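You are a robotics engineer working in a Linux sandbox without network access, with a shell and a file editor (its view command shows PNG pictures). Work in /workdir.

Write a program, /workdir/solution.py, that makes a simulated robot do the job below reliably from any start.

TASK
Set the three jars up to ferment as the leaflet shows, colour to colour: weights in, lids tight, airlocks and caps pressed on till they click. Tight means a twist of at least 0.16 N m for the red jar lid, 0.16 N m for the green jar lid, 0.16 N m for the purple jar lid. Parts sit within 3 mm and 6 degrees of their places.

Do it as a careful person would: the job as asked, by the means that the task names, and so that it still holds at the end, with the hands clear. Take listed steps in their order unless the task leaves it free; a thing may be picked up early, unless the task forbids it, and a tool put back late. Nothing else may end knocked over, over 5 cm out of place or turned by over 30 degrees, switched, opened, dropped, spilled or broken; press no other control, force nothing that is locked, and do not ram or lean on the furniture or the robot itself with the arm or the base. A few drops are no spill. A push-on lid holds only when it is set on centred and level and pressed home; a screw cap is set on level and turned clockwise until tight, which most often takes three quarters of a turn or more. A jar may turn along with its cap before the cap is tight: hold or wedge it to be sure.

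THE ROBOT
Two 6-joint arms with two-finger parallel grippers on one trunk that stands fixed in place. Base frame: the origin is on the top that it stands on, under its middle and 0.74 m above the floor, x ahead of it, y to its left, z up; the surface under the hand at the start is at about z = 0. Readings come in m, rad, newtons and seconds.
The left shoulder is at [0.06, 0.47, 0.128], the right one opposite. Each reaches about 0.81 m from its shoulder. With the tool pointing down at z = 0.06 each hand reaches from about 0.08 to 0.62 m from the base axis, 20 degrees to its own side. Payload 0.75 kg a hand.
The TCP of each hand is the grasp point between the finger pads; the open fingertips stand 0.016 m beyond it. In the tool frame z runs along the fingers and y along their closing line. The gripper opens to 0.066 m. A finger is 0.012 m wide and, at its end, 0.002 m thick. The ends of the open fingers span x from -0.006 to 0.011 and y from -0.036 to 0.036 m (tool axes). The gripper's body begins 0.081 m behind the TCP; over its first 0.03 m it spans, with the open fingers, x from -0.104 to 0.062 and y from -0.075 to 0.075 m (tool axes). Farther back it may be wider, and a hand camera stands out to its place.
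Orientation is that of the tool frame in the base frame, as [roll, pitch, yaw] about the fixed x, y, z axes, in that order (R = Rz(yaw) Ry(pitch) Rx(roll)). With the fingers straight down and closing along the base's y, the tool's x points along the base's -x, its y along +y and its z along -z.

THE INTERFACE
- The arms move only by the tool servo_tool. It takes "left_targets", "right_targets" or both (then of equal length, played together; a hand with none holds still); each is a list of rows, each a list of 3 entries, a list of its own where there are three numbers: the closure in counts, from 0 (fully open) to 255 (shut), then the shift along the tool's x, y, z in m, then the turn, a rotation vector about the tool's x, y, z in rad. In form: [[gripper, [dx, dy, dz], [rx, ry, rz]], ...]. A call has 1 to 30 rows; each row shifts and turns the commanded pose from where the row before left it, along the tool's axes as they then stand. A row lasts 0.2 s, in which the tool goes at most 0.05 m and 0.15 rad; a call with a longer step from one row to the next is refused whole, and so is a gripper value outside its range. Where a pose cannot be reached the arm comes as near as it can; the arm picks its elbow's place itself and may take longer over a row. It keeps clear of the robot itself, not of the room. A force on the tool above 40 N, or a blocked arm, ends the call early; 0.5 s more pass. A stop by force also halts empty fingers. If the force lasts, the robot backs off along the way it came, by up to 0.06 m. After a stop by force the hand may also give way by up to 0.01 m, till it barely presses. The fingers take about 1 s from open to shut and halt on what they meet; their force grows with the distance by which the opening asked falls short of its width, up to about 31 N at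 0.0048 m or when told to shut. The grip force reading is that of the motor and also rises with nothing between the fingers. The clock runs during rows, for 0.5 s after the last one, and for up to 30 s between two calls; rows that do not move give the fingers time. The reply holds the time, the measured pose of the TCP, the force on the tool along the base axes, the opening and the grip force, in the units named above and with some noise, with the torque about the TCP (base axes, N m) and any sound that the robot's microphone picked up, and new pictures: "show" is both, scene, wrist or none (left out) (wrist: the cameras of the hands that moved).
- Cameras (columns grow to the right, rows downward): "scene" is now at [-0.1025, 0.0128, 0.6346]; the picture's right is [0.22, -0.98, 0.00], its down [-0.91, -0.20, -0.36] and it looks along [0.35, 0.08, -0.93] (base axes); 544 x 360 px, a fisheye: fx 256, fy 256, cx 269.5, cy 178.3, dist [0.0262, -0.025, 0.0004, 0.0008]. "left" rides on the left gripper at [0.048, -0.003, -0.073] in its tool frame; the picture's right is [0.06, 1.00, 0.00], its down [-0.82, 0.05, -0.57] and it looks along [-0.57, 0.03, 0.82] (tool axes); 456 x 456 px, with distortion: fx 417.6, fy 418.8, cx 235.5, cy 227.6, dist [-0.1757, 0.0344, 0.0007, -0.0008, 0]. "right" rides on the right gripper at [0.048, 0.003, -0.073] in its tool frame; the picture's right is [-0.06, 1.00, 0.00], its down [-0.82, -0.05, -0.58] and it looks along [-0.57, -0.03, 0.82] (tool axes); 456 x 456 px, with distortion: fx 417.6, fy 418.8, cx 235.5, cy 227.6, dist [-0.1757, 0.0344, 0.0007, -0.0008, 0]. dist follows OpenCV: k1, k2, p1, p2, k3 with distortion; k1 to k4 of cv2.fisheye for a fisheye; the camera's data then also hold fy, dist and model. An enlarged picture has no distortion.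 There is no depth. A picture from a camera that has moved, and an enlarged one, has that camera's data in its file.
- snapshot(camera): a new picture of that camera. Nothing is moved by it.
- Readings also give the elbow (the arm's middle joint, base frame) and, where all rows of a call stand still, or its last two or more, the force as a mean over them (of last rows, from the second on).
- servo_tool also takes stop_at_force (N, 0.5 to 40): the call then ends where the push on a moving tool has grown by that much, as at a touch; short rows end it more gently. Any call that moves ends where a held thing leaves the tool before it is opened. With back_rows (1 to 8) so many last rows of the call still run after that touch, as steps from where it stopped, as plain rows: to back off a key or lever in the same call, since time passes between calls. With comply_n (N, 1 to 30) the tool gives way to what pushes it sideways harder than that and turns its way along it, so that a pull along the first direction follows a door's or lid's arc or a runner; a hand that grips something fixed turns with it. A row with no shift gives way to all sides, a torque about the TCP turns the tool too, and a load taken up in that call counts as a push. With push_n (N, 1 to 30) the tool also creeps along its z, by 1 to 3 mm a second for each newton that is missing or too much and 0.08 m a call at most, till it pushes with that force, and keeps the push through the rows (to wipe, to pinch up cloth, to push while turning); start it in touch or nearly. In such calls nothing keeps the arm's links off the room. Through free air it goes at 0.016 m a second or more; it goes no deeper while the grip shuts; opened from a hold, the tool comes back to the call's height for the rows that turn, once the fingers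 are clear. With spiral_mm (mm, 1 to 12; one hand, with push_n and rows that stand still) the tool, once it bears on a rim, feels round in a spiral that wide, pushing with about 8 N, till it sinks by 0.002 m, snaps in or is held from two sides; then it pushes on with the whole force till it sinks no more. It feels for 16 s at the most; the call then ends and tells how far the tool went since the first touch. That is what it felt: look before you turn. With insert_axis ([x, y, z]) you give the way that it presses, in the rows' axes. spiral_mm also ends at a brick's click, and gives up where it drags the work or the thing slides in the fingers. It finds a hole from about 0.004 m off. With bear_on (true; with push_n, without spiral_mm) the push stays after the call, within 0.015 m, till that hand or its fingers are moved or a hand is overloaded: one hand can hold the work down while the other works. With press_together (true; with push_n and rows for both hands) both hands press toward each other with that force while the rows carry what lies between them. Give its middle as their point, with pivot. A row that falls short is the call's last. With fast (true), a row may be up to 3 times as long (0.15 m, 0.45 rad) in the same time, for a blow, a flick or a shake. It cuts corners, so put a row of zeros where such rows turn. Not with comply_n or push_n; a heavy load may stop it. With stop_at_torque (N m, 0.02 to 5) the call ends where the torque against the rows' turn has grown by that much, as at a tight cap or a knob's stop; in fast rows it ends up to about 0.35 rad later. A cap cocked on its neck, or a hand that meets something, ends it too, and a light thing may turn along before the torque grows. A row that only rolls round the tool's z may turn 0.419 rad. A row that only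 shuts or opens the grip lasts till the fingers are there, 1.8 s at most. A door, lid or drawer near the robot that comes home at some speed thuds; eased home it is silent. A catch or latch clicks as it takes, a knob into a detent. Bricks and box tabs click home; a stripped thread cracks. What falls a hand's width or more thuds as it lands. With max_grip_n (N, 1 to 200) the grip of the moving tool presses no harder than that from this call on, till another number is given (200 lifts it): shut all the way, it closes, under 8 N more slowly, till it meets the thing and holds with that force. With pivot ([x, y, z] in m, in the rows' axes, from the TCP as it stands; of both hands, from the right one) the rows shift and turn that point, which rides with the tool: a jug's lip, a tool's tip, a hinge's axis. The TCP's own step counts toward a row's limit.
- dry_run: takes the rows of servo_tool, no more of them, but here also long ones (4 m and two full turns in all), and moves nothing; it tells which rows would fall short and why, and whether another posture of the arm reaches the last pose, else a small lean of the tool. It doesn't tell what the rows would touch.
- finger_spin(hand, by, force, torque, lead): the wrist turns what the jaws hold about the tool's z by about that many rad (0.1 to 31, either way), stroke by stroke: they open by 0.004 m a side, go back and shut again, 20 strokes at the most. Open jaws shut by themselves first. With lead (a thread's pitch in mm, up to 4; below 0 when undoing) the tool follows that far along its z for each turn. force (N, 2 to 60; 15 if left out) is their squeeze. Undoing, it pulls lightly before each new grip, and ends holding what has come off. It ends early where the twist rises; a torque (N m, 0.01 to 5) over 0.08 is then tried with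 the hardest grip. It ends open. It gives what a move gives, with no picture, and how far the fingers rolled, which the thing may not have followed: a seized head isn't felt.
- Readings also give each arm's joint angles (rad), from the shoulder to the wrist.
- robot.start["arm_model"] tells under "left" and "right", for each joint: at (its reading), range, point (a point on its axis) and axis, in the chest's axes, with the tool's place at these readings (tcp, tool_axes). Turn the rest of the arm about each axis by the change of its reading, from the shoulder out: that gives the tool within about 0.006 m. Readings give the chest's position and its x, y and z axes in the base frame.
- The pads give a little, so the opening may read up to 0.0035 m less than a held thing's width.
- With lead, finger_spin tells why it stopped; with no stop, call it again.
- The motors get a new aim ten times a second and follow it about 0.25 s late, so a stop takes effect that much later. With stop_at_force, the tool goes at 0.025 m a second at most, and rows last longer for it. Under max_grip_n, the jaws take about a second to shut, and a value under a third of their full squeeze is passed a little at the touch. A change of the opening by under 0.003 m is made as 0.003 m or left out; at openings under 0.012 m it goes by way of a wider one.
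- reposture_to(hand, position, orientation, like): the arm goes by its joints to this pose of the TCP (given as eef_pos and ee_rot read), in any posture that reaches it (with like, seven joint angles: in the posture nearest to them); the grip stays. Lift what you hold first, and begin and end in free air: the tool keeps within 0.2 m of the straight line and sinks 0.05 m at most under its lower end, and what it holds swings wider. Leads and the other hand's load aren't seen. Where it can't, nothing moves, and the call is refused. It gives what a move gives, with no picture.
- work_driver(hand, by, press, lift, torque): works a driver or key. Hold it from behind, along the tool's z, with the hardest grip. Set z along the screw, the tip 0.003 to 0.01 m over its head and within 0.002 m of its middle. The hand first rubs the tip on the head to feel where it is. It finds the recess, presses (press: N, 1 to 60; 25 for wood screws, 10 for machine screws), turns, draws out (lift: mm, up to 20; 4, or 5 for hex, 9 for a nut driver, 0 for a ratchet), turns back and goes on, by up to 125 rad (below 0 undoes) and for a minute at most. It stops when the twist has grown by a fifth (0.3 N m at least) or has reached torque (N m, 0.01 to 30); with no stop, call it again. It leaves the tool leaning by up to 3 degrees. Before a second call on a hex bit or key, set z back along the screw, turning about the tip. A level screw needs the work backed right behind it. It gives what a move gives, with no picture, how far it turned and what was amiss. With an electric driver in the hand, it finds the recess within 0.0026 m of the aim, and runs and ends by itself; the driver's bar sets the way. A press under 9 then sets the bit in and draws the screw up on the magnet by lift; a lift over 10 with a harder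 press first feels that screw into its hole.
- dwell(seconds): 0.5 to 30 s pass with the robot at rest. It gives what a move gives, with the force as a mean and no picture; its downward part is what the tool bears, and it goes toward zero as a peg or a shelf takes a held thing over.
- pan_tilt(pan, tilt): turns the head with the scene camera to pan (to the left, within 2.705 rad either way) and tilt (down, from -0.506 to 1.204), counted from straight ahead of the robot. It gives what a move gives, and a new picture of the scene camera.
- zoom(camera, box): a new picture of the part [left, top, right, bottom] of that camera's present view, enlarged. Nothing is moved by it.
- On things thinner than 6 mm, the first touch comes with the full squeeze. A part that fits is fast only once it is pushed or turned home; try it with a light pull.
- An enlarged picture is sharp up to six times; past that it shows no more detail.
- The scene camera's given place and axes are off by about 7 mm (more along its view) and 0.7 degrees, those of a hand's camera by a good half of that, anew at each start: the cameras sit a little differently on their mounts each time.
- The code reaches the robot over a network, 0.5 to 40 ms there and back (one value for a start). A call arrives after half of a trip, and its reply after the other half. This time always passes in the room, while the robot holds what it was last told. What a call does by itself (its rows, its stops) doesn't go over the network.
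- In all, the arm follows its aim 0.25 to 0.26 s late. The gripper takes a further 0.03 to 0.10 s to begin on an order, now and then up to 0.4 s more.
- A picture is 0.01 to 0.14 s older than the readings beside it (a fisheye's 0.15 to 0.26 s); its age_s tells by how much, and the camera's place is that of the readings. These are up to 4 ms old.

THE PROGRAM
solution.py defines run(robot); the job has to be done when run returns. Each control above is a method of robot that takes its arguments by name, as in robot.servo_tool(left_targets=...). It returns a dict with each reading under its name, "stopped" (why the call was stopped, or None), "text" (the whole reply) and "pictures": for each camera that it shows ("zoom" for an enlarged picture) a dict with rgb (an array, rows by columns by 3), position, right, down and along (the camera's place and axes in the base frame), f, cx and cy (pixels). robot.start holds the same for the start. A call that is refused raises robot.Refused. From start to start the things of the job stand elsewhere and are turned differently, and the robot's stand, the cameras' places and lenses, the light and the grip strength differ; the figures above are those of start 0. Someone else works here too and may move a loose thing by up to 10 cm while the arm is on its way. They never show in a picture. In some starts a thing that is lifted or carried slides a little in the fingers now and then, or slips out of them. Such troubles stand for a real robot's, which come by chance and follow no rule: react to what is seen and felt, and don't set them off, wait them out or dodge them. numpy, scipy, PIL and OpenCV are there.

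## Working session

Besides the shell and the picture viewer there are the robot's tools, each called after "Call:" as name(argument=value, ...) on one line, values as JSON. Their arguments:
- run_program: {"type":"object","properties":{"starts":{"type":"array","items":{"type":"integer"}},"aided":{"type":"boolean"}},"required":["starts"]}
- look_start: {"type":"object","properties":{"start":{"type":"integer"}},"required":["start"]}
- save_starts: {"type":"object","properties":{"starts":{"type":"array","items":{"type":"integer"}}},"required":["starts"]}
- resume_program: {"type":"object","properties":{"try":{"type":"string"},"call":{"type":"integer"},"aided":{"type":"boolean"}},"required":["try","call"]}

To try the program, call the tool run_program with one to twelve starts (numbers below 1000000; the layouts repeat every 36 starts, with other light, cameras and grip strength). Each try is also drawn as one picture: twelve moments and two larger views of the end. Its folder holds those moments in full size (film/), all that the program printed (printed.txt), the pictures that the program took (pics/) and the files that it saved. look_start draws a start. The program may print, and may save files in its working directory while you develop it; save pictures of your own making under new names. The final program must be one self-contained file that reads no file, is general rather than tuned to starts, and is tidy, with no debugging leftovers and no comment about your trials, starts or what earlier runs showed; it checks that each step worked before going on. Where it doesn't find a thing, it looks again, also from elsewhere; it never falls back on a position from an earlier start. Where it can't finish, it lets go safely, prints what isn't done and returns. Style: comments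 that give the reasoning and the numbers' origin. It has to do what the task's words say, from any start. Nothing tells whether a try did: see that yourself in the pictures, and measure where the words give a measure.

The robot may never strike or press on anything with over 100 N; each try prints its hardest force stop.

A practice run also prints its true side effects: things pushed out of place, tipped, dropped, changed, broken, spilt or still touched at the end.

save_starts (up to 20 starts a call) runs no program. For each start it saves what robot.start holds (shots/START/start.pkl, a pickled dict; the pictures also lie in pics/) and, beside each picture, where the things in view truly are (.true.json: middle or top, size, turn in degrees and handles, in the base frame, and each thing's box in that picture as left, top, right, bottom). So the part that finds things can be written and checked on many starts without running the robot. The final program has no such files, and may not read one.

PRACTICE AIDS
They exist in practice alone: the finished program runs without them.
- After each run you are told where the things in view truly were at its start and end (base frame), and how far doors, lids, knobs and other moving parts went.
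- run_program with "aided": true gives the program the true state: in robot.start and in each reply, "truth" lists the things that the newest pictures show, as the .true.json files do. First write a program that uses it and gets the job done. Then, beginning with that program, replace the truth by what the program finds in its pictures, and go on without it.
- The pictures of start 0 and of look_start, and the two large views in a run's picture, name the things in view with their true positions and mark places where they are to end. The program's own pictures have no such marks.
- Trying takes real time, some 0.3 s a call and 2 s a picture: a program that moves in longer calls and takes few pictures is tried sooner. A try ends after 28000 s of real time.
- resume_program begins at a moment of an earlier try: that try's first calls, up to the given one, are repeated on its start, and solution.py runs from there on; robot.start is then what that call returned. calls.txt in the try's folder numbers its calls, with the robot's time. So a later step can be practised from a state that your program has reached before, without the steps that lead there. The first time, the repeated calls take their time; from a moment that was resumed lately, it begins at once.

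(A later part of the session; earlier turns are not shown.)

Call:
run_program(starts=[5])

```text
start 5: the program ran to its end; ended at 118 s after 101 calls; force stops 0; side effects: none; picture: runs/011_start5/film.png
truly, at the start (base frame, m): jar of peppers middle [0.281, 0.361, 0.055], turned 8.0 degrees; glass weight middle [0.166, 0.122, 0.012], turned -128.0 degrees; jar of pickles middle [0.399, 0.228, 0.055], turned 39.0 degrees; glass weight middle [0.529, 0.312, 0.012], turned 82.0 degrees; jar of beets middle [0.371, 0.33, 0.055], turned -170.0 degrees; glass weight middle [0.245, 0.147, 0.012], turned 78.0 degrees; red jar lid middle [0.568, -0.296, 0.011], turned 58.0 degrees; red airlock middle [0.467, 0.002, 0.016], turned 40.0 degrees; red airlock cap middle [0.237, -0.025, 0.007], turned 85.0 degrees; green jar lid middle [0.17, -0.142, 0.011], turned -74.0 degrees; green airlock middle [0.388, -0.489, 0.016], turned 173.0 degrees; green airlock cap middle [0.272, -0.519, 0.007], turned -124.0 degrees; purple jar lid middle [0.162, -0.257, 0.011], turned 109.0 degrees; purple airlock middle [0.512, -0.429, 0.016], turned 18.0 degrees; purple airlock cap middle [0.466, -0.098, 0.007], turned 150.0 degrees; airlock block middle [0.42, -0.325, 0.011], turned -90.0 degrees
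truly, at the end (base frame, m): jar of peppers middle [0.281, 0.361, 0.055], turned 8.0 degrees; glass weight middle [0.166, 0.122, 0.012], turned -128.0 degrees; jar of pickles middle [0.399, 0.228, 0.055], turned 39.0 degrees; glass weight middle [0.529, 0.312, 0.012], turned 82.0 degrees; jar of beets middle [0.371, 0.33, 0.055], turned -170.0 degrees; glass weight middle [0.245, 0.147, 0.012], turned 78.0 degrees; red jar lid middle [0.568, -0.296, 0.011], turned 58.0 degrees; red airlock middle [0.467, 0.002, 0.016], turned 40.0 degrees; red airlock cap middle [0.237, -0.025, 0.007], turned 85.0 degrees; green jar lid middle [0.17, -0.142, 0.011], turned -74.0 degrees; green airlock middle [0.388, -0.489, 0.016], turned 173.0 degrees; green airlock cap middle [0.272, -0.519, 0.007], turned -124.0 degrees; purple jar lid middle [0.162, -0.257, 0.011], turned 109.0 degrees; purple airlock middle [0.512, -0.429, 0.016], turned 18.0 degrees; purple airlock cap middle [0.466, -0.098, 0.007], turned 150.0 degrees; airlock block middle [0.42, -0.325, 0.011], turned -90.0 degrees
  3.9  -0.2 -12.0  -1.0   2.4   5.5] None
repo 0.8s [ -2.2   1.4  -6.5] [  2.3  -0.8 -20.5  -1.0   8.6   5.8] None
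repo 0.7s [  2.2  -0.2 -18.4] [ -3.1 -39.6  -0.8  -1.3  -0.3  -1.8] None
repo 0.7s [  1.6  -0.6 -18.4] [ -1.5 -39.5  -1.0  -1.2  -0.2  -0.2] None
0.02 0 [ -0.1   0.2  -7.9] [ -0.0   0.2  -6.2] [  0.5  -0.2  -6.0]
0.02 0 [  0.7  -1.0  -6.8] [  0.0   0.0  -6.8] [ -0.3   0.4  -6.4]
0.02 0 [ -1.4   0.7  -8.1] [ -0.3   0.7  -7.1] [ -1.2  -0.1  -5.9]
0.02 0 [ -0.8   0.4  -6.8] [ -0.5  -0.2  -4.9] [  0.9  -0.8  -4.1]
0.02 0 [ -0.6   0.6  -6.2] [ -0.5   0.1  -5.7] [  1.3   0.8  -4.5]
0.02 0 [ -2.2  -0.6  -9.5] [ -0.6   0.3  -6.7] [ -1.0  -0.5  -5.4]
0.02 0 [ -0.6  -1.9  -8.0] [ -0.6  -1.6  -8.1] [ -0.6  -1.5  -8.0]
0.02 0 [ -1.8  -0.5  -7.7] [ -1.9  -0.6  -8.1] [ -1.0  -1.1  -4.8]
0.02 0 [ -0.7  -0.6  -7.1] [ -0.9  -0.3  -7.2] [ -0.9  -0.6  -6.0]
0.02 0 [ -1.2   0.7  -8.4] [ -1.0  -0.5  -7.0] [  0.4  -0.9  -5.0]
repo 0.7s [ -0.3  -1.0 -20.0] [  2.8 -37.9  -8.9  -2.4   1.0   7.0] None
0.02 3 [ -1.2  -0.2  -7.5] [  0.2   0.1  -3.8] [ -0.5  -0.3  -6.0]
0.02 3 [ -0.8  -1.7 -10.3] [  1.0  -0.6  -7.7] [ -0.3   0.5  -8.2]
0.02 3 [  0.0  -0.2  -5.1] [  0.2  -0.2  -4.6] [  0.0  -0.1  -4.4]
0.02 3 [  0.2  -0.1  -9.9] [ -0.1   0.0  -7.4] [  0.1  -0.3  -6.0]
0.02 3 [ -0.3   1.6  -7.9] [ -1.1   0.4  -6.0] [  0.1   0.0  -5.2]
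0.02 3 [ -0.4   2.1  -7.9] [  0.5   0.5  -4.4] [  0.5   0.3  -3.8]
0.02 3 [  0.4  -1.0  -8.5] [  0.1   0.5  -7.9] [  1.1  -0.8  -6.5]
0.02 3 [  0.5   1.3  -7.6] [ -0.7  -0.6  -6.3] [ -0.2   0.4  -5.1]
0.02 3 [  0.2   0.2  -7.5] [ -0.2   0.8  -5.6] [ -0.3   0.3  -7.7]
0.02 3 [ -0.9   0.7  -9.8] [  1.0  -0.8  -7.3] [ -0.8   0.7  -8.1]
repo 0.8s [  2.5  -1.7 -18.4] [  0.2 -41.4   3.9  -5.8   0.7  -0.9] None
0.004 0 [ -1.2  -1.5  -7.9] [  0.3   0.0  -9.4] [  0.0   0.6  -6.3]
0.004 0 [ -1.5  -0.3  -7.9] [  0.9  -1.4  -4.7] [ -0.3  -0.2  -4.6]
0.004 0 [  0.7   0.3  -9.3] [  0.8  -1.3  -7.1] [ -1.2   0.2  -8.5]
0.004 0 [ -1.3  -0.2  -8.4] [  0.4  -2.1  -6.5] [ -1.2   0.4  -8.0]
0.004 0 [ -0.4  -0.7  -9.7] [  1.4  -0.9  -8.6] [ -1.2  -0.1  -7.5]
0.004 0 [ -0.4  -0.7  -8.8] [ -0.4  -0.6  -8.5] [ -1.7  -0.3  -7.2]
0.004 0 [ -1.2  -1.0  -7.5] [ -1.6  -2.0  -6.0] [ -0.5  -0.6  -5.4]
0.004 0 [ -2.2  -2.3  -8.1] [ -0.6   0.0  -6.7] [  0.3  -1.0  -6.8]
0.004 0 [ -1.1   0.2  -8.7] [  0.2  -0.4  -7.8] [  0.3  -1.6  -5.8]
0.004 0 [  0.4  -0.5 -10.3] [  0.9  -2.4  -6.5] [  0.9  -0.9  -8.5]
repo 0.7s [  1.7  -1.9 -19.3] [ -1.5 -39.4  -2.1   2.5   0.3  -1.0] None
```

```bash
cd /workdir; d=$(ls -d runs/* | tail -1); grep -v '^left_\|^right_\|^chest\|^head' $d/printed.txt | head -22; cat > tmp/an1.py <<'E'
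exec(open('/workdir/src/kin.py').read())
import pickle,sys
np.set_printoptions(formatter={'float':lambda x:'%5.1f'%x},linewidth=200)
L=pickle.load(open(sys.argv[1]+'/log.pkl','rb'))
for blk in range(3):
  for j in (0,1,2,4):
    A=np.array([[(q1-q0)[j],(Q[-1]-q1)[j]] for q0,Q,q1,r in L[blk*30:blk*30+30:3]])*1000
    print(blk,j,'up',A[A[:,0]>2,1],'dn',A[A[:,0]<-2,1])
E
python3 tmp/an1.py $d
```

```text
repo 1.7s [  5.2   1.4  -6.8] [ -5.3 -28.5   3.3   0.3   2.2  -4.8] None
repo 2.7s [  0.1   1.9  -0.9] [ -2.5   1.3  -5.0  -0.3  -1.8  -0.9] None
clock: 2.7
repo 0.8s [ -0.4   1.7  -8.2] [ -1.0  -3.6 -22.0  -1.2  12.0   0.6] None
repo 0.7s [  0.6   0.8  -1.3] [ -1.7  -3.8   1.4  -0.9  -3.9  -0.1] None
repo 0.8s [ -2.5   0.7  -3.7] [  3.9  -0.2 -12.0  -1.0   2.4   5.5] None
repo 0.8s [ -2.2   1.4  -6.5] [  2.3  -0.8 -20.5  -1.0   8.6   5.8] None
repo 0.7s [  2.2  -0.2 -18.4] [ -3.1 -39.6  -0.8  -1.3  -0.3  -1.8] None
repo 0.7s [  1.6  -0.6 -18.4] [ -1.5 -39.5  -1.0  -1.2  -0.2  -0.2] None
0.02 0 [ -0.1   0.2  -7.9] [ -0.0   0.2  -6.2] [  0.5  -0.2  -6.0]
0.02 0 [  0.7  -1.0  -6.8] [  0.0   0.0  -6.8] [ -0.3   0.4  -6.4]
0.02 0 [ -1.4   0.7  -8.1] [ -0.3   0.7  -7.1] [ -1.2  -0.1  -5.9]
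0.02 0 [ -0.8   0.4  -6.8] [ -0.5  -0.2  -4.9] [  0.9  -0.8  -4.1]
0.02 0 [ -0.6   0.6  -6.2] [ -0.5   0.1  -5.7] [  1.3   0.8  -4.5]
0.02 0 [ -2.2  -0.6  -9.5] [ -0.6   0.3  -6.7] [ -1.0  -0.5  -5.4]
0.02 0 [ -0.6  -1.9  -8.0] [ -0.6  -1.6  -8.1] [ -0.6  -1.5  -8.0]
0.02 0 [ -1.8  -0.5  -7.7] [ -1.9  -0.6  -8.1] [ -1.0  -1.1  -4.8]
0.02 0 [ -0.7  -0.6  -7.1] [ -0.9  -0.3  -7.2] [ -0.9  -0.6  -6.0]
0.02 0 [ -1.2   0.7  -8.4] [ -1.0  -0.5  -7.0] [  0.4  -0.9  -5.0]
repo 0.7s [ -0.3  -1.0 -20.0] [  2.8 -37.9  -8.9  -2.4   1.0   7.0] None
0.02 3 [ -1.2  -0.2  -7.5] [  0.2   0.1  -3.8] [ -0.5  -0.3  -6.0]
0.02 3 [ -0.8  -1.7 -10.3] [  1.0  -0.6  -7.7] [ -0.3   0.5  -8.2]
0 0 up [  3.0   4.6   5.5   3.6] dn [ -3.7  -2.5  -2.0   0.0  -1.4]
0 1 up [ -0.5  -2.9  -6.0] dn [-39.5 -40.2 -41.1 -38.4 -46.8 -42.4 -41.2]
0 2 up [  1.2   4.0  11.3   8.3   1.3] dn [-17.2 -13.4 -11.4 -19.0  -7.3]
0 4 up [  7.8  -0.9   7.5  -5.7   2.1] dn [  1.2  -7.5  -6.5  -7.6  -8.1]
1 0 up [  1.4   3.6   1.0  -0.1   0.1   1.2   1.9] dn [ -4.3  -3.8  -4.6]
1 1 up [ -9.1  -5.2  -6.0  -6.1] dn [-38.9 -37.3 -37.3 -35.7 -40.2 -40.0]
1 2 up [  1.0  -2.5  -5.7   2.5   2.5] dn [-11.9 -15.4 -10.7 -14.0]
1 4 up [  5.9   4.5   5.1   5.7   0.2] dn [ -2.7  -3.9  -4.0  -2.7]
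2 0 up [  3.8  -0.6   2.7   6.2   3.9] dn [  0.4  -1.3  -1.6   2.1]
2 1 up [ -7.6  -7.7  -5.3  -8.3] dn [-47.9 -43.4 -44.0 -46.1 -41.8 -46.5]
2 2 up [  6.3   5.0   7.6   4.8   7.7] dn [ -3.8 -11.1 -11.2 -10.7 -12.1]
2 4 up [ -5.2   2.0   0.7  -4.1   3.3] dn [ -9.9  -9.0  -8.4  -4.8  -4.2]
```

```bash
cd /workdir; ls -la . src tmp runs | head -120; cat src/kin.py src/cam.py
```

```text
.:
total 40
drwxr-xr-x  8 agent agent 4096 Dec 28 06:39 .
drwxr-xr-x 22 root  root  4096 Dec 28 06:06 ..
drwxr-xr-x  2 agent agent 4096 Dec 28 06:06 pics
drwxr-xr-x 14 agent agent 4096 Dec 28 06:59 runs
drwxr-xr-x 38 agent agent 4096 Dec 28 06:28 shots
-rw-r--r--  1 agent agent 3596 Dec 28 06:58 solution.py
drwxr-xr-x  2 agent agent 4096 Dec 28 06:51 src
drwxr-xr-x  3 agent agent 4096 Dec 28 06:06 start0
drwxr-xr-x  2 agent agent 4096 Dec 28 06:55 tmp

runs:
total 56
drwxr-xr-x 14 agent agent 4096 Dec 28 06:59 .
drwxr-xr-x  8 agent agent 4096 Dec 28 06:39 ..
drwxr-xr-x  3 agent agent 4096 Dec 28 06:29 003_start1
drwxr-xr-x  4 agent agent 4096 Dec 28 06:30 004_start6
drwxr-xr-x  4 agent agent 4096 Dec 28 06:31 005_start28
drwxr-xr-x  4 agent agent 4096 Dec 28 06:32 006_start28
drwxr-xr-x  4 agent agent 4096 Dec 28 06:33 007_start28
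drwxr-xr-x  4 agent agent 4096 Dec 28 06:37 008_start6
drwxr-xr-x  4 agent agent 4096 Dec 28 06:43 009_start0
drwxr-xr-x  4 agent agent 4096 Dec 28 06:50 010_start0
drwxr-xr-x  4 agent agent 4096 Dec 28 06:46 010_start3
drwxr-xr-x  4 agent agent 4096 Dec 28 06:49 010_start5
drwxr-xr-x  4 agent agent 4096 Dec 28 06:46 010_start8
drwxr-xr-x  4 agent agent 4096 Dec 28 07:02 011_start5

src:
total 20
drwxr-xr-x 2 agent agent 4096 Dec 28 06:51 .
drwxr-xr-x 8 agent agent 4096 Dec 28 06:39 ..
-rw-r--r-- 1 agent agent 3700 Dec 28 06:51 cam.py
-rw-r--r-- 1 agent agent 1003 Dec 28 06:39 devarm.py
-rw-r--r-- 1 agent agent 1680 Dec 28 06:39 kin.py

tmp:
total 220716
drwxr-xr-x 2 agent agent      4096 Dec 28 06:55 .
drwxr-xr-x 8 agent agent      4096 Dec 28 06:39 ..
-rw-r--r-- 1 agent agent       370 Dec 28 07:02 an1.py
-rw-r--r-- 1 agent agent       964 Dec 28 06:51 an2.py
-rw-r--r-- 1 agent agent      3764 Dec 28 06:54 an3.py
-rw-r--r-- 1 agent agent       705 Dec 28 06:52 an4.py
-rw-r--r-- 1 agent agent      3172 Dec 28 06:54 an5.py
-rw-r--r-- 1 agent agent      2195 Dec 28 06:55 an6.py
-rw-r--r-- 1 agent agent      4137 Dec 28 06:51 common.py
-rw-r--r-- 1 agent agent      1916 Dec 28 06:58 exp.py
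-rw-r--r-- 1 agent agent   1773161 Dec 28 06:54 g.png
-rw-r--r-- 1 agent agent       641 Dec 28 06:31 grid.py
-rw-r--r-- 1 agent agent   3951597 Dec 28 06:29 grid0.png
-rw-r--r-- 1 agent agent      3737 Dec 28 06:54 handeye.pkl
-rw-r--r-- 1 agent agent       680 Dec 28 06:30 stats.py
-rw-r--r-- 1 agent agent       967 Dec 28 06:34 stats2.py
-rw-r--r-- 1 agent agent 220223805 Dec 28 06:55 views.pkl
import numpy as np, cv2
from scipy.spatial.transform import Rotation as Rot
def unit(v):
    v=np.asarray(v,float); return v/np.linalg.norm(v)
def rx(a): c,s=np.cos(a),np.sin(a); return np.array([[1,0,0],[0,c,-s],[0,s,c]])
def ry(a): c,s=np.cos(a),np.sin(a); return np.array([[c,0,s],[0,1,0],[-s,0,c]])
def rz(a): c,s=np.cos(a),np.sin(a); return np.array([[c,-s,0],[s,c,0],[0,0,1]])
def rexp(w): return cv2.Rodrigues(np.asarray(w,float))[0]
def rlog(R): return Rot.from_matrix(R).as_rotvec()
def wrap(a): return (a+np.pi)%(2*np.pi)-np.pi
SH={'left':np.array([0.06,0.47,0.128]),'right':np.array([0.06,-0.47,0.128])}
L1,A1,L2,L3=0.30585,0.19595,0.3,0.1997
def fk(h,q,full=False):
    Z=rz(q[0]); e=SH[h]+Z@ry(q[1]+A1)[:,2]*L1
    F=Z@ry(q[1]+q[2]); w=e+F[:,2]*L2
    G=F@rz(q[3]); R=G@ry(q[4])@rz(q[5]); p=w+R[:,2]*L3
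    if not full: return p,R
    ax=np.array([[0,0,1],Z[:,1],Z[:,1],F[:,2],G[:,1],R[:,2]]); pt=np.array([SH[h],SH[h],e,w,w,w])
    return p,R,np.vstack([np.cross(ax,p-pt).T,ax.T])
def ik(h,p,R):
    w=p-R[:,2]*L3-SH[h]; az=np.arctan2(w[1],w[0]); r=np.hypot(w[0],w[1]); d=np.linalg.norm(w)
    if d>L1+L2: return None
    a=np.arctan2(r,w[2])-np.arccos((L1**2+d*d-L2**2)/(2*L1*d))
    b=np.arctan2(r-L1*np.sin(a),w[2]-L1*np.cos(a))
    W=(rz(az)@ry(b)).T@R
    return np.array([az,a-A1,b-a+A1,np.arctan2(W[1,2],W[0,2]),np.arccos(W[2,2]),np.arctan2(W[2,1],-W[2,0])])
def pose(r,h): return np.array(r[h+'_eef_pos']),Rot.from_euler('xyz',r[h+'_ee_rot']).as_matrix()
def joints(r,h):
    q=np.array(r[h+'_joint angles'])[[0,1,3,4,5,6]]
    return q*[-1,1,1,-1,1,-1] if h=='left' else q
def down(yaw=0,tilt=0,tdir=0):
    return rz(tdir)@ry(-tilt)@rz(yaw-tdir)@ry(np.pi)
class View:
    def __init__(self, pic):
        self.pos = np.array(pic['position'], float)
        u, _, vt = np.linalg.svd(np.array([pic['right'], pic['down'], pic['along']], float).T)
        self.R = u @ vt
        self.f = np.array([pic['f'], pic.get('fy', pic['f'])], float)
        self.c = np.array([pic['cx'], pic['cy']], float)
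        self.model = pic.get('model')
        self.k = pic.get('dist')
        self.rgb = np.asarray(pic['rgb'], np.float32)
        self.h, self.w = self.rgb.shape[:2]
    def lens(self, d):
        z = np.maximum(d[..., 2], 1e-4)
        x, y = d[..., 0] / z, d[..., 1] / z
        r2, k = x * x + y * y, self.k
        if self.model == 'radial':
            m = np.minimum(r2, 1.5)
            s = 1 + m * (k[0] + m * (k[1] + m * k[4]))
            x, y = x * s + 2 * k[2] * x * y + k[3] * (m + 2 * x * x), y * s + k[2] * (m + 2 * y * y) + 2 * k[3] * x * y
        elif self.model == 'fisheye':
            r = np.sqrt(r2) + 1e-12
            t = np.arctan(r)
            s = t * (1 + k[0] * t ** 2 + k[1] * t ** 4 + k[2] * t ** 6 + k[3] * t ** 8) / r
            x, y = x * s, y * s
        return np.stack([x, y], -1) * self.f + self.c
    def project(self, P):
        return self.lens((np.asarray(P, float) - self.pos) @ self.R)
    def rays(self, uv):
        uv = np.asarray(uv, float)
        xy = (uv - self.c) / self.f
        d = np.concatenate([xy, np.ones_like(xy[..., :1])], -1)
        for _ in range(25 if self.model else 0):
            d[..., :2] += (uv - self.lens(d)) / self.f
        return d @ self.R.T
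    def on_plane(self, uv, z):
        d = self.rays(uv)
        return self.pos + d * ((z - self.pos[2]) / d[..., 2:])
    def inside(self, uv, m=2):
        return (uv[..., 0] > m) & (uv[..., 1] > m) & (uv[..., 0] < self.w - 1 - m) & (uv[..., 1] < self.h - 1 - m)
def sample(img, uv):
    sh = uv.shape[:-1]
    m = uv.reshape(sh[0], -1, 2).astype(np.float32)
    return cv2.remap(img, m[..., 0], m[..., 1], cv2.INTER_LINEAR, borderMode=cv2.BORDER_REPLICATE).reshape(sh + img.shape[2:])
def lathe(profile, eye, n=48):
    pr = np.array(profile, float)
    seg = np.diff(pr, axis=0); L = np.linalg.norm(seg, axis=1)
    nrm = np.stack([seg[:, 1], -seg[:, 0]], 1) / L[:, None]
    th = np.arange(n) * 2 * np.pi / n
    e = np.stack([np.cos(th), np.sin(th), 0 * th], 1); t = np.stack([-e[:, 1], e[:, 0], 0 * th], 1); ez = np.array([0, 0, 1.])
    face = nrm[:, :1] * (e @ eye - pr[:-1, :1]) + nrm[:, 1:] * (eye[2] - pr[:-1, 1:]) > 0
    P, T, N, S, I = [], [], [], [], []
    for i in range(1, len(pr) - 1):
        convex = seg[i - 1, 0] * seg[i, 1] - seg[i - 1, 1] * seg[i, 0] > 0
        m = (face[i - 1] | face[i]) if convex else (face[i - 1] & face[i])
        nn = nrm[i - 1] + nrm[i]
        P.append((e * pr[i, 0] + ez * pr[i, 1])[m]); T.append(t[m]); N.append((e * nn[0] + ez * nn[1])[m]); S.append((face[i - 1] != face[i])[m]); I.append(np.full(m.sum(), i))
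    rho, phi = np.hypot(eye[0], eye[1]), np.arctan2(eye[1], eye[0])
    for i in range(len(seg)):
        if abs(nrm[i, 0]) < 0.1: continue
        c = (pr[i, 0] - nrm[i, 1] * (eye[2] - pr[i, 1]) / nrm[i, 0]) / max(rho, 1e-9)
        if abs(c) >= 1: continue
        k = max(1, int(L[i] / 0.003)); s = pr[i] + seg[i] * ((np.arange(k) + 0.5) / k)[:, None]
        for a in (phi + np.arccos(c), phi - np.arccos(c)):
            u = np.array([np.cos(a), np.sin(a), 0])
            P.append(s[:, :1] * u + s[:, 1:] * ez); T.append(np.tile(unit(seg[i, 0] * u + seg[i, 1] * ez), (k, 1)))
            N.append(np.tile(nrm[i, 0] * u + nrm[i, 1] * ez, (k, 1))); S.append(np.ones(k, bool)); I.append(np.full(k, i + 0.5))
    return [np.concatenate(a) for a in (P, T, N, S, I)]
```

```bash
cd /workdir; cat src/devarm.py; cat tmp/common.py; cat tmp/exp.py
```

```text
import pickle
np.set_printoptions(precision=4,suppress=True,linewidth=170)
class A:
    def __init__(s,robot,h,log):
        s.robot,s.h,s.log=robot,h,log; s.p,s.R=pose(robot.start,h); s.g=0; s.r=robot.start
    def rows(s,poses):
        out=[]
        for p,R in poses:
            out.append([int(s.g),list(map(float,s.R.T@(p-s.p))),list(map(float,rlog(s.R.T@R)))]); s.p,s.R=p,R
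        return out
    def go(s,p,R,step=0.03,hold=0,tag='',**kw):
        q0,q1=ik(s.h,s.p,s.R),ik(s.h,np.array(p,float),R)
        n=1
        while True:
            P=[fk(s.h,q0+(q1-q0)*t) for t in np.linspace(0,1,n+1)]
            if all(np.linalg.norm(a[0]-b[0])<=step and np.linalg.norm(rlog(a[1].T@b[1]))<0.14 for a,b in zip(P,P[1:])): break
            n+=1
        rows=s.rows(P[1:]+[P[-1]]*hold)
        while rows:
            s.r=s.robot.servo_tool(**{s.h+'_targets':rows[:30]},**(kw if len(rows)<=30 else {})); rows=rows[30:]
        s.log.append(dict(h=s.h,cp=s.p,cR=s.R,r=s.r,tag=tag))
        return s.r
import pickle,json,glob,sys
exec(open('/workdir/src/kin.py').read()); exec(open('/workdir/src/cam.py').read())
from scipy.optimize import least_squares
np.set_printoptions(precision=4,suppress=True,linewidth=200)
def things(s):
    seen={}
    for c in ['scene','left','right']:
        for t in json.load(open(f'/workdir/shots/{s%36}/pics/000_{c}.true.json'))['things']:
            seen[(t['name'],tuple(t['centre']))]=t
    return list(seen.values())
def balance(rgb):
    px=rgb[::4,::4].reshape(-1,3); mx=px.max(1); sat=(mx-px.min(1))/(mx+1)
    m=(sat<0.25)&(mx>np.percentile(mx,50))
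    return rgb/np.median(px[m],0)
def hue(img,c):
    r,g,b=img[...,0],img[...,1],img[...,2]; mx=img.max(-1)+0.08
    return {'red':np.minimum(r-g,r-b)-np.maximum(g-b,0),'green':np.minimum(g-r,g-b),'purple':np.minimum(b-g,2*(r-g)),'wood':np.minimum(r-g,g-b)*2}[c]/mx
def edge_search(v,P,T,N,rng,chan=None):
    uv=v.project(P); t=v.project(P+T*1e-4)-uv; t/=np.linalg.norm(t,axis=1)[:,None]+1e-12
    n=np.stack([t[:,1],-t[:,0]],1)
    if N is not None: n*=np.sign(((v.project(P+N*1e-4)-uv)*n).sum(1))[:,None]
    s=np.arange(-rng-1.5,rng+1.51,0.5)
    G=uv[:,None,None]+n[:,None,None]*s[None,:,None,None]+t[:,None,None]*np.array([-1,0,1])[None,None,:,None]
    if chan is None:
        pr=sample(v.rgb,G).mean(2); g=np.linalg.norm(pr[:,4:]-pr[:,:-4],axis=-1)
    else:
        pr=sample(chan,G).mean(2); g=pr[:,:-4]-pr[:,4:]
    s=s[2:-2]; k=g[:,1:-1].argmax(1)+1; i=np.arange(len(k)); a,b,c=g[i,k-1],g[i,k],g[i,k+1]
    ok=(b>=a)&(b>=c)&v.inside(uv,3)
    d=s[k]+0.25*(a-c)/np.minimum(a-2*b+c,-1e-9)*ok
    return uv+n*d[:,None],n,b*ok
def show(v,sets,name,scale=2,crop=None):
    im=cv2.resize(np.clip(v.rgb,0,255).astype(np.uint8)[...,::-1],None,fx=scale,fy=scale,interpolation=cv2.INTER_CUBIC)
    for uv,col in sets:
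        for p in uv:
            if np.all(np.abs(p)<5000): cv2.circle(im,tuple(np.round(((p+0.5)*scale-0.5)*4).astype(int)),4,col,-1,cv2.LINE_AA,2)
    if crop is not None: im=im[max(0,int(crop[1]*scale)):int(crop[3]*scale),max(0,int(crop[0]*scale)):int(crop[2]*scale)]
    if name: cv2.imwrite(name,im)
    return im
def scene_cal(log,s,verbose=False):
    V=[View(e['r']['pictures']['zoom']) for e in log if e['tag']=='zoom']
    p0,R0=V[0].pos.copy(),V[0].R.copy(); TH=things(s)
    prof={'lid':[(0,0),(0.0275,0),(0.0275,0.0175),(0,0.0175)],'cap':[(0,0),(0.019,0),(0.019,0.012),(0.017,0.014),(0,0.014)]}
    x=np.zeros(6)
    def setp(x):
        for v in V: v.pos,v.R=p0+x[:3],rexp(x[3:])@R0
    CH={(i,c):hue(balance(v.rgb),c) for i,v in enumerate(V) for c in ('red','green','purple')}
    for rng in (25,12,6,3,2,2):
        D=[]
        for i,v in enumerate(V):
            for t in TH:
                k=t['name'].split()[-1]
                if k not in prof: continue
                c=np.array(t['centre'])*[1,1,0]; P,T,N,S,I=lathe(prof[k],v.pos-c)
                m,n,w=edge_search(v,P[S]+c,T[S],N[S],rng,CH[i,t['name'].split()[0]])
                ok=w>0.08
                if ok.any(): D.append((v,P[S][ok]+c,m[ok],n[ok]))
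        def res(x):
            setp(x); return np.concatenate([((v.project(P)-m)*n).sum(1) for v,P,m,n in D]+[x[:3]/0.01,x[3:]/0.02])
        x=least_squares(res,x,loss='cauchy',f_scale=max(rng/4,1),x_scale=0.001).x; r=res(x)
    if verbose: print('scene err',x[:3]*1000,np.degrees(x[3:]),'rms',np.median(np.abs(r)),len(r))
    return V,x
def box_edges(hx,hy,H,eye,step=0.005,z0=0):
    P,T,N,S=[],[],[],[]
    lo,hi=np.array([-hx,-hy,z0]),np.array([hx,hy,H])
    for a in range(3):
        b,c=(a+1)%3,(a+2)%3
        for sb in (0,1):
            for sc in (0,1):
                fb=eye[b]>hi[b] if sb else eye[b]<lo[b]; fc=eye[c]>hi[c] if sc else eye[c]<lo[c]
                if not(fb or fc): continue
                k=int((hi[a]-lo[a])/step); p=np.zeros((k,3)); p[:,a]=lo[a]+(np.arange(k)+.5)/k*(hi[a]-lo[a]); p[:,b]=(lo,hi)[sb][b]; p[:,c]=(lo,hi)[sc][c]
                n=np.zeros(3); n[b]=2*sb-1; n[c]=2*sc-1
                P.append(p);T.append(np.tile(np.eye(3)[a],(k,1)));N.append(np.tile(n,(k,1)));S.append(np.full(k,fb!=fc))
    return [np.concatenate(a) for a in (P,T,N,S)]
import pickle
np.set_printoptions(precision=1,suppress=True,linewidth=200,formatter={'float':lambda x:'%5.1f'%x})
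class B:
    def __init__(s,robot,h):
        s.robot,s.h=robot,h; s.r=robot.start; s.cmd=s.q(); s.lag=np.array([[-3.5,-27,-10,-4,-5,-4],[1.5,12,8,4,5,3]])/1000; s.g=0; s.log=[]
    def q(s): return ik(s.h,*pose(s.r,s.h))
    def send(s,Q,**kw):
        rows=[];p,R=fk(s.h,s.cmd)
        for q in Q:
            p2,R2=fk(s.h,q); rows.append([s.g,(R.T@(p2-p)).tolist(),rlog(R.T@R2).tolist()]); p,R=p2,R2
        q0=s.q(); s.r=s.robot.servo_tool(**{s.h+'_targets':rows},**kw); s.cmd=Q[-1]
        s.log.append((q0,np.array(Q),s.q(),s.r))
    def repo(s,p,R):
        t=s.r['clock']
        s.r=s.robot.reposture_to(hand=s.h,position=list(map(float,p)),orientation=Rot.from_matrix(R).as_euler('xyz').tolist()); s.cmd=ik(s.h,p,R)
        print('repo %.1fs'%(s.r['clock']-t),(pose(s.r,s.h)[0]-p)*1000,(s.cmd-s.q())*1000,s.r['stopped'])
    def move(s,qd,step,hold=0):
        q0=s.q(); d=qd-q0; mid=s.lag.mean(0)
        e=np.where(d>0.001,s.lag[1],np.where(d<-0.001,s.lag[0],mid))
        n=max(1,int(np.ceil(np.linalg.norm(fk(s.h,qd)[0]-fk(s.h,q0)[0])/step)))
        s.send([q0+d*t+e for t in np.arange(1,n+1)/n]+[qd+e]*hold)
def run(robot):
    a=B(robot,'left'); rng=np.random.default_rng(0)
    Rr=B(robot,'right'); Rr.repo(np.array([0.33,-0.47,0.28]),down())
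    c=np.array([0.33,0.1,0.18])
    a.repo(c,down()); print(a.r['text'])
    for d in ([0,0,0.02],[0,0,0],[0.003,0,0],[0.02,0,0],[0,0,0],[0,0,0]): a.repo(c+d,down())
    for step,hold in ((0.02,0),(0.02,3),(0.004,0)):
        for i in range(10):
            T=c+rng.normal(size=3)*0.012; qd=ik('left',T,down()); out=[]
            for k in range(3):
                a.move(qd,step,hold); out.append((pose(a.r,'left')[0]-T)*1000)
            print(step,hold,*out)
        a.repo(*fk('left',a.cmd))
    pickle.dump(a.log,open('log.pkl','wb'))
```

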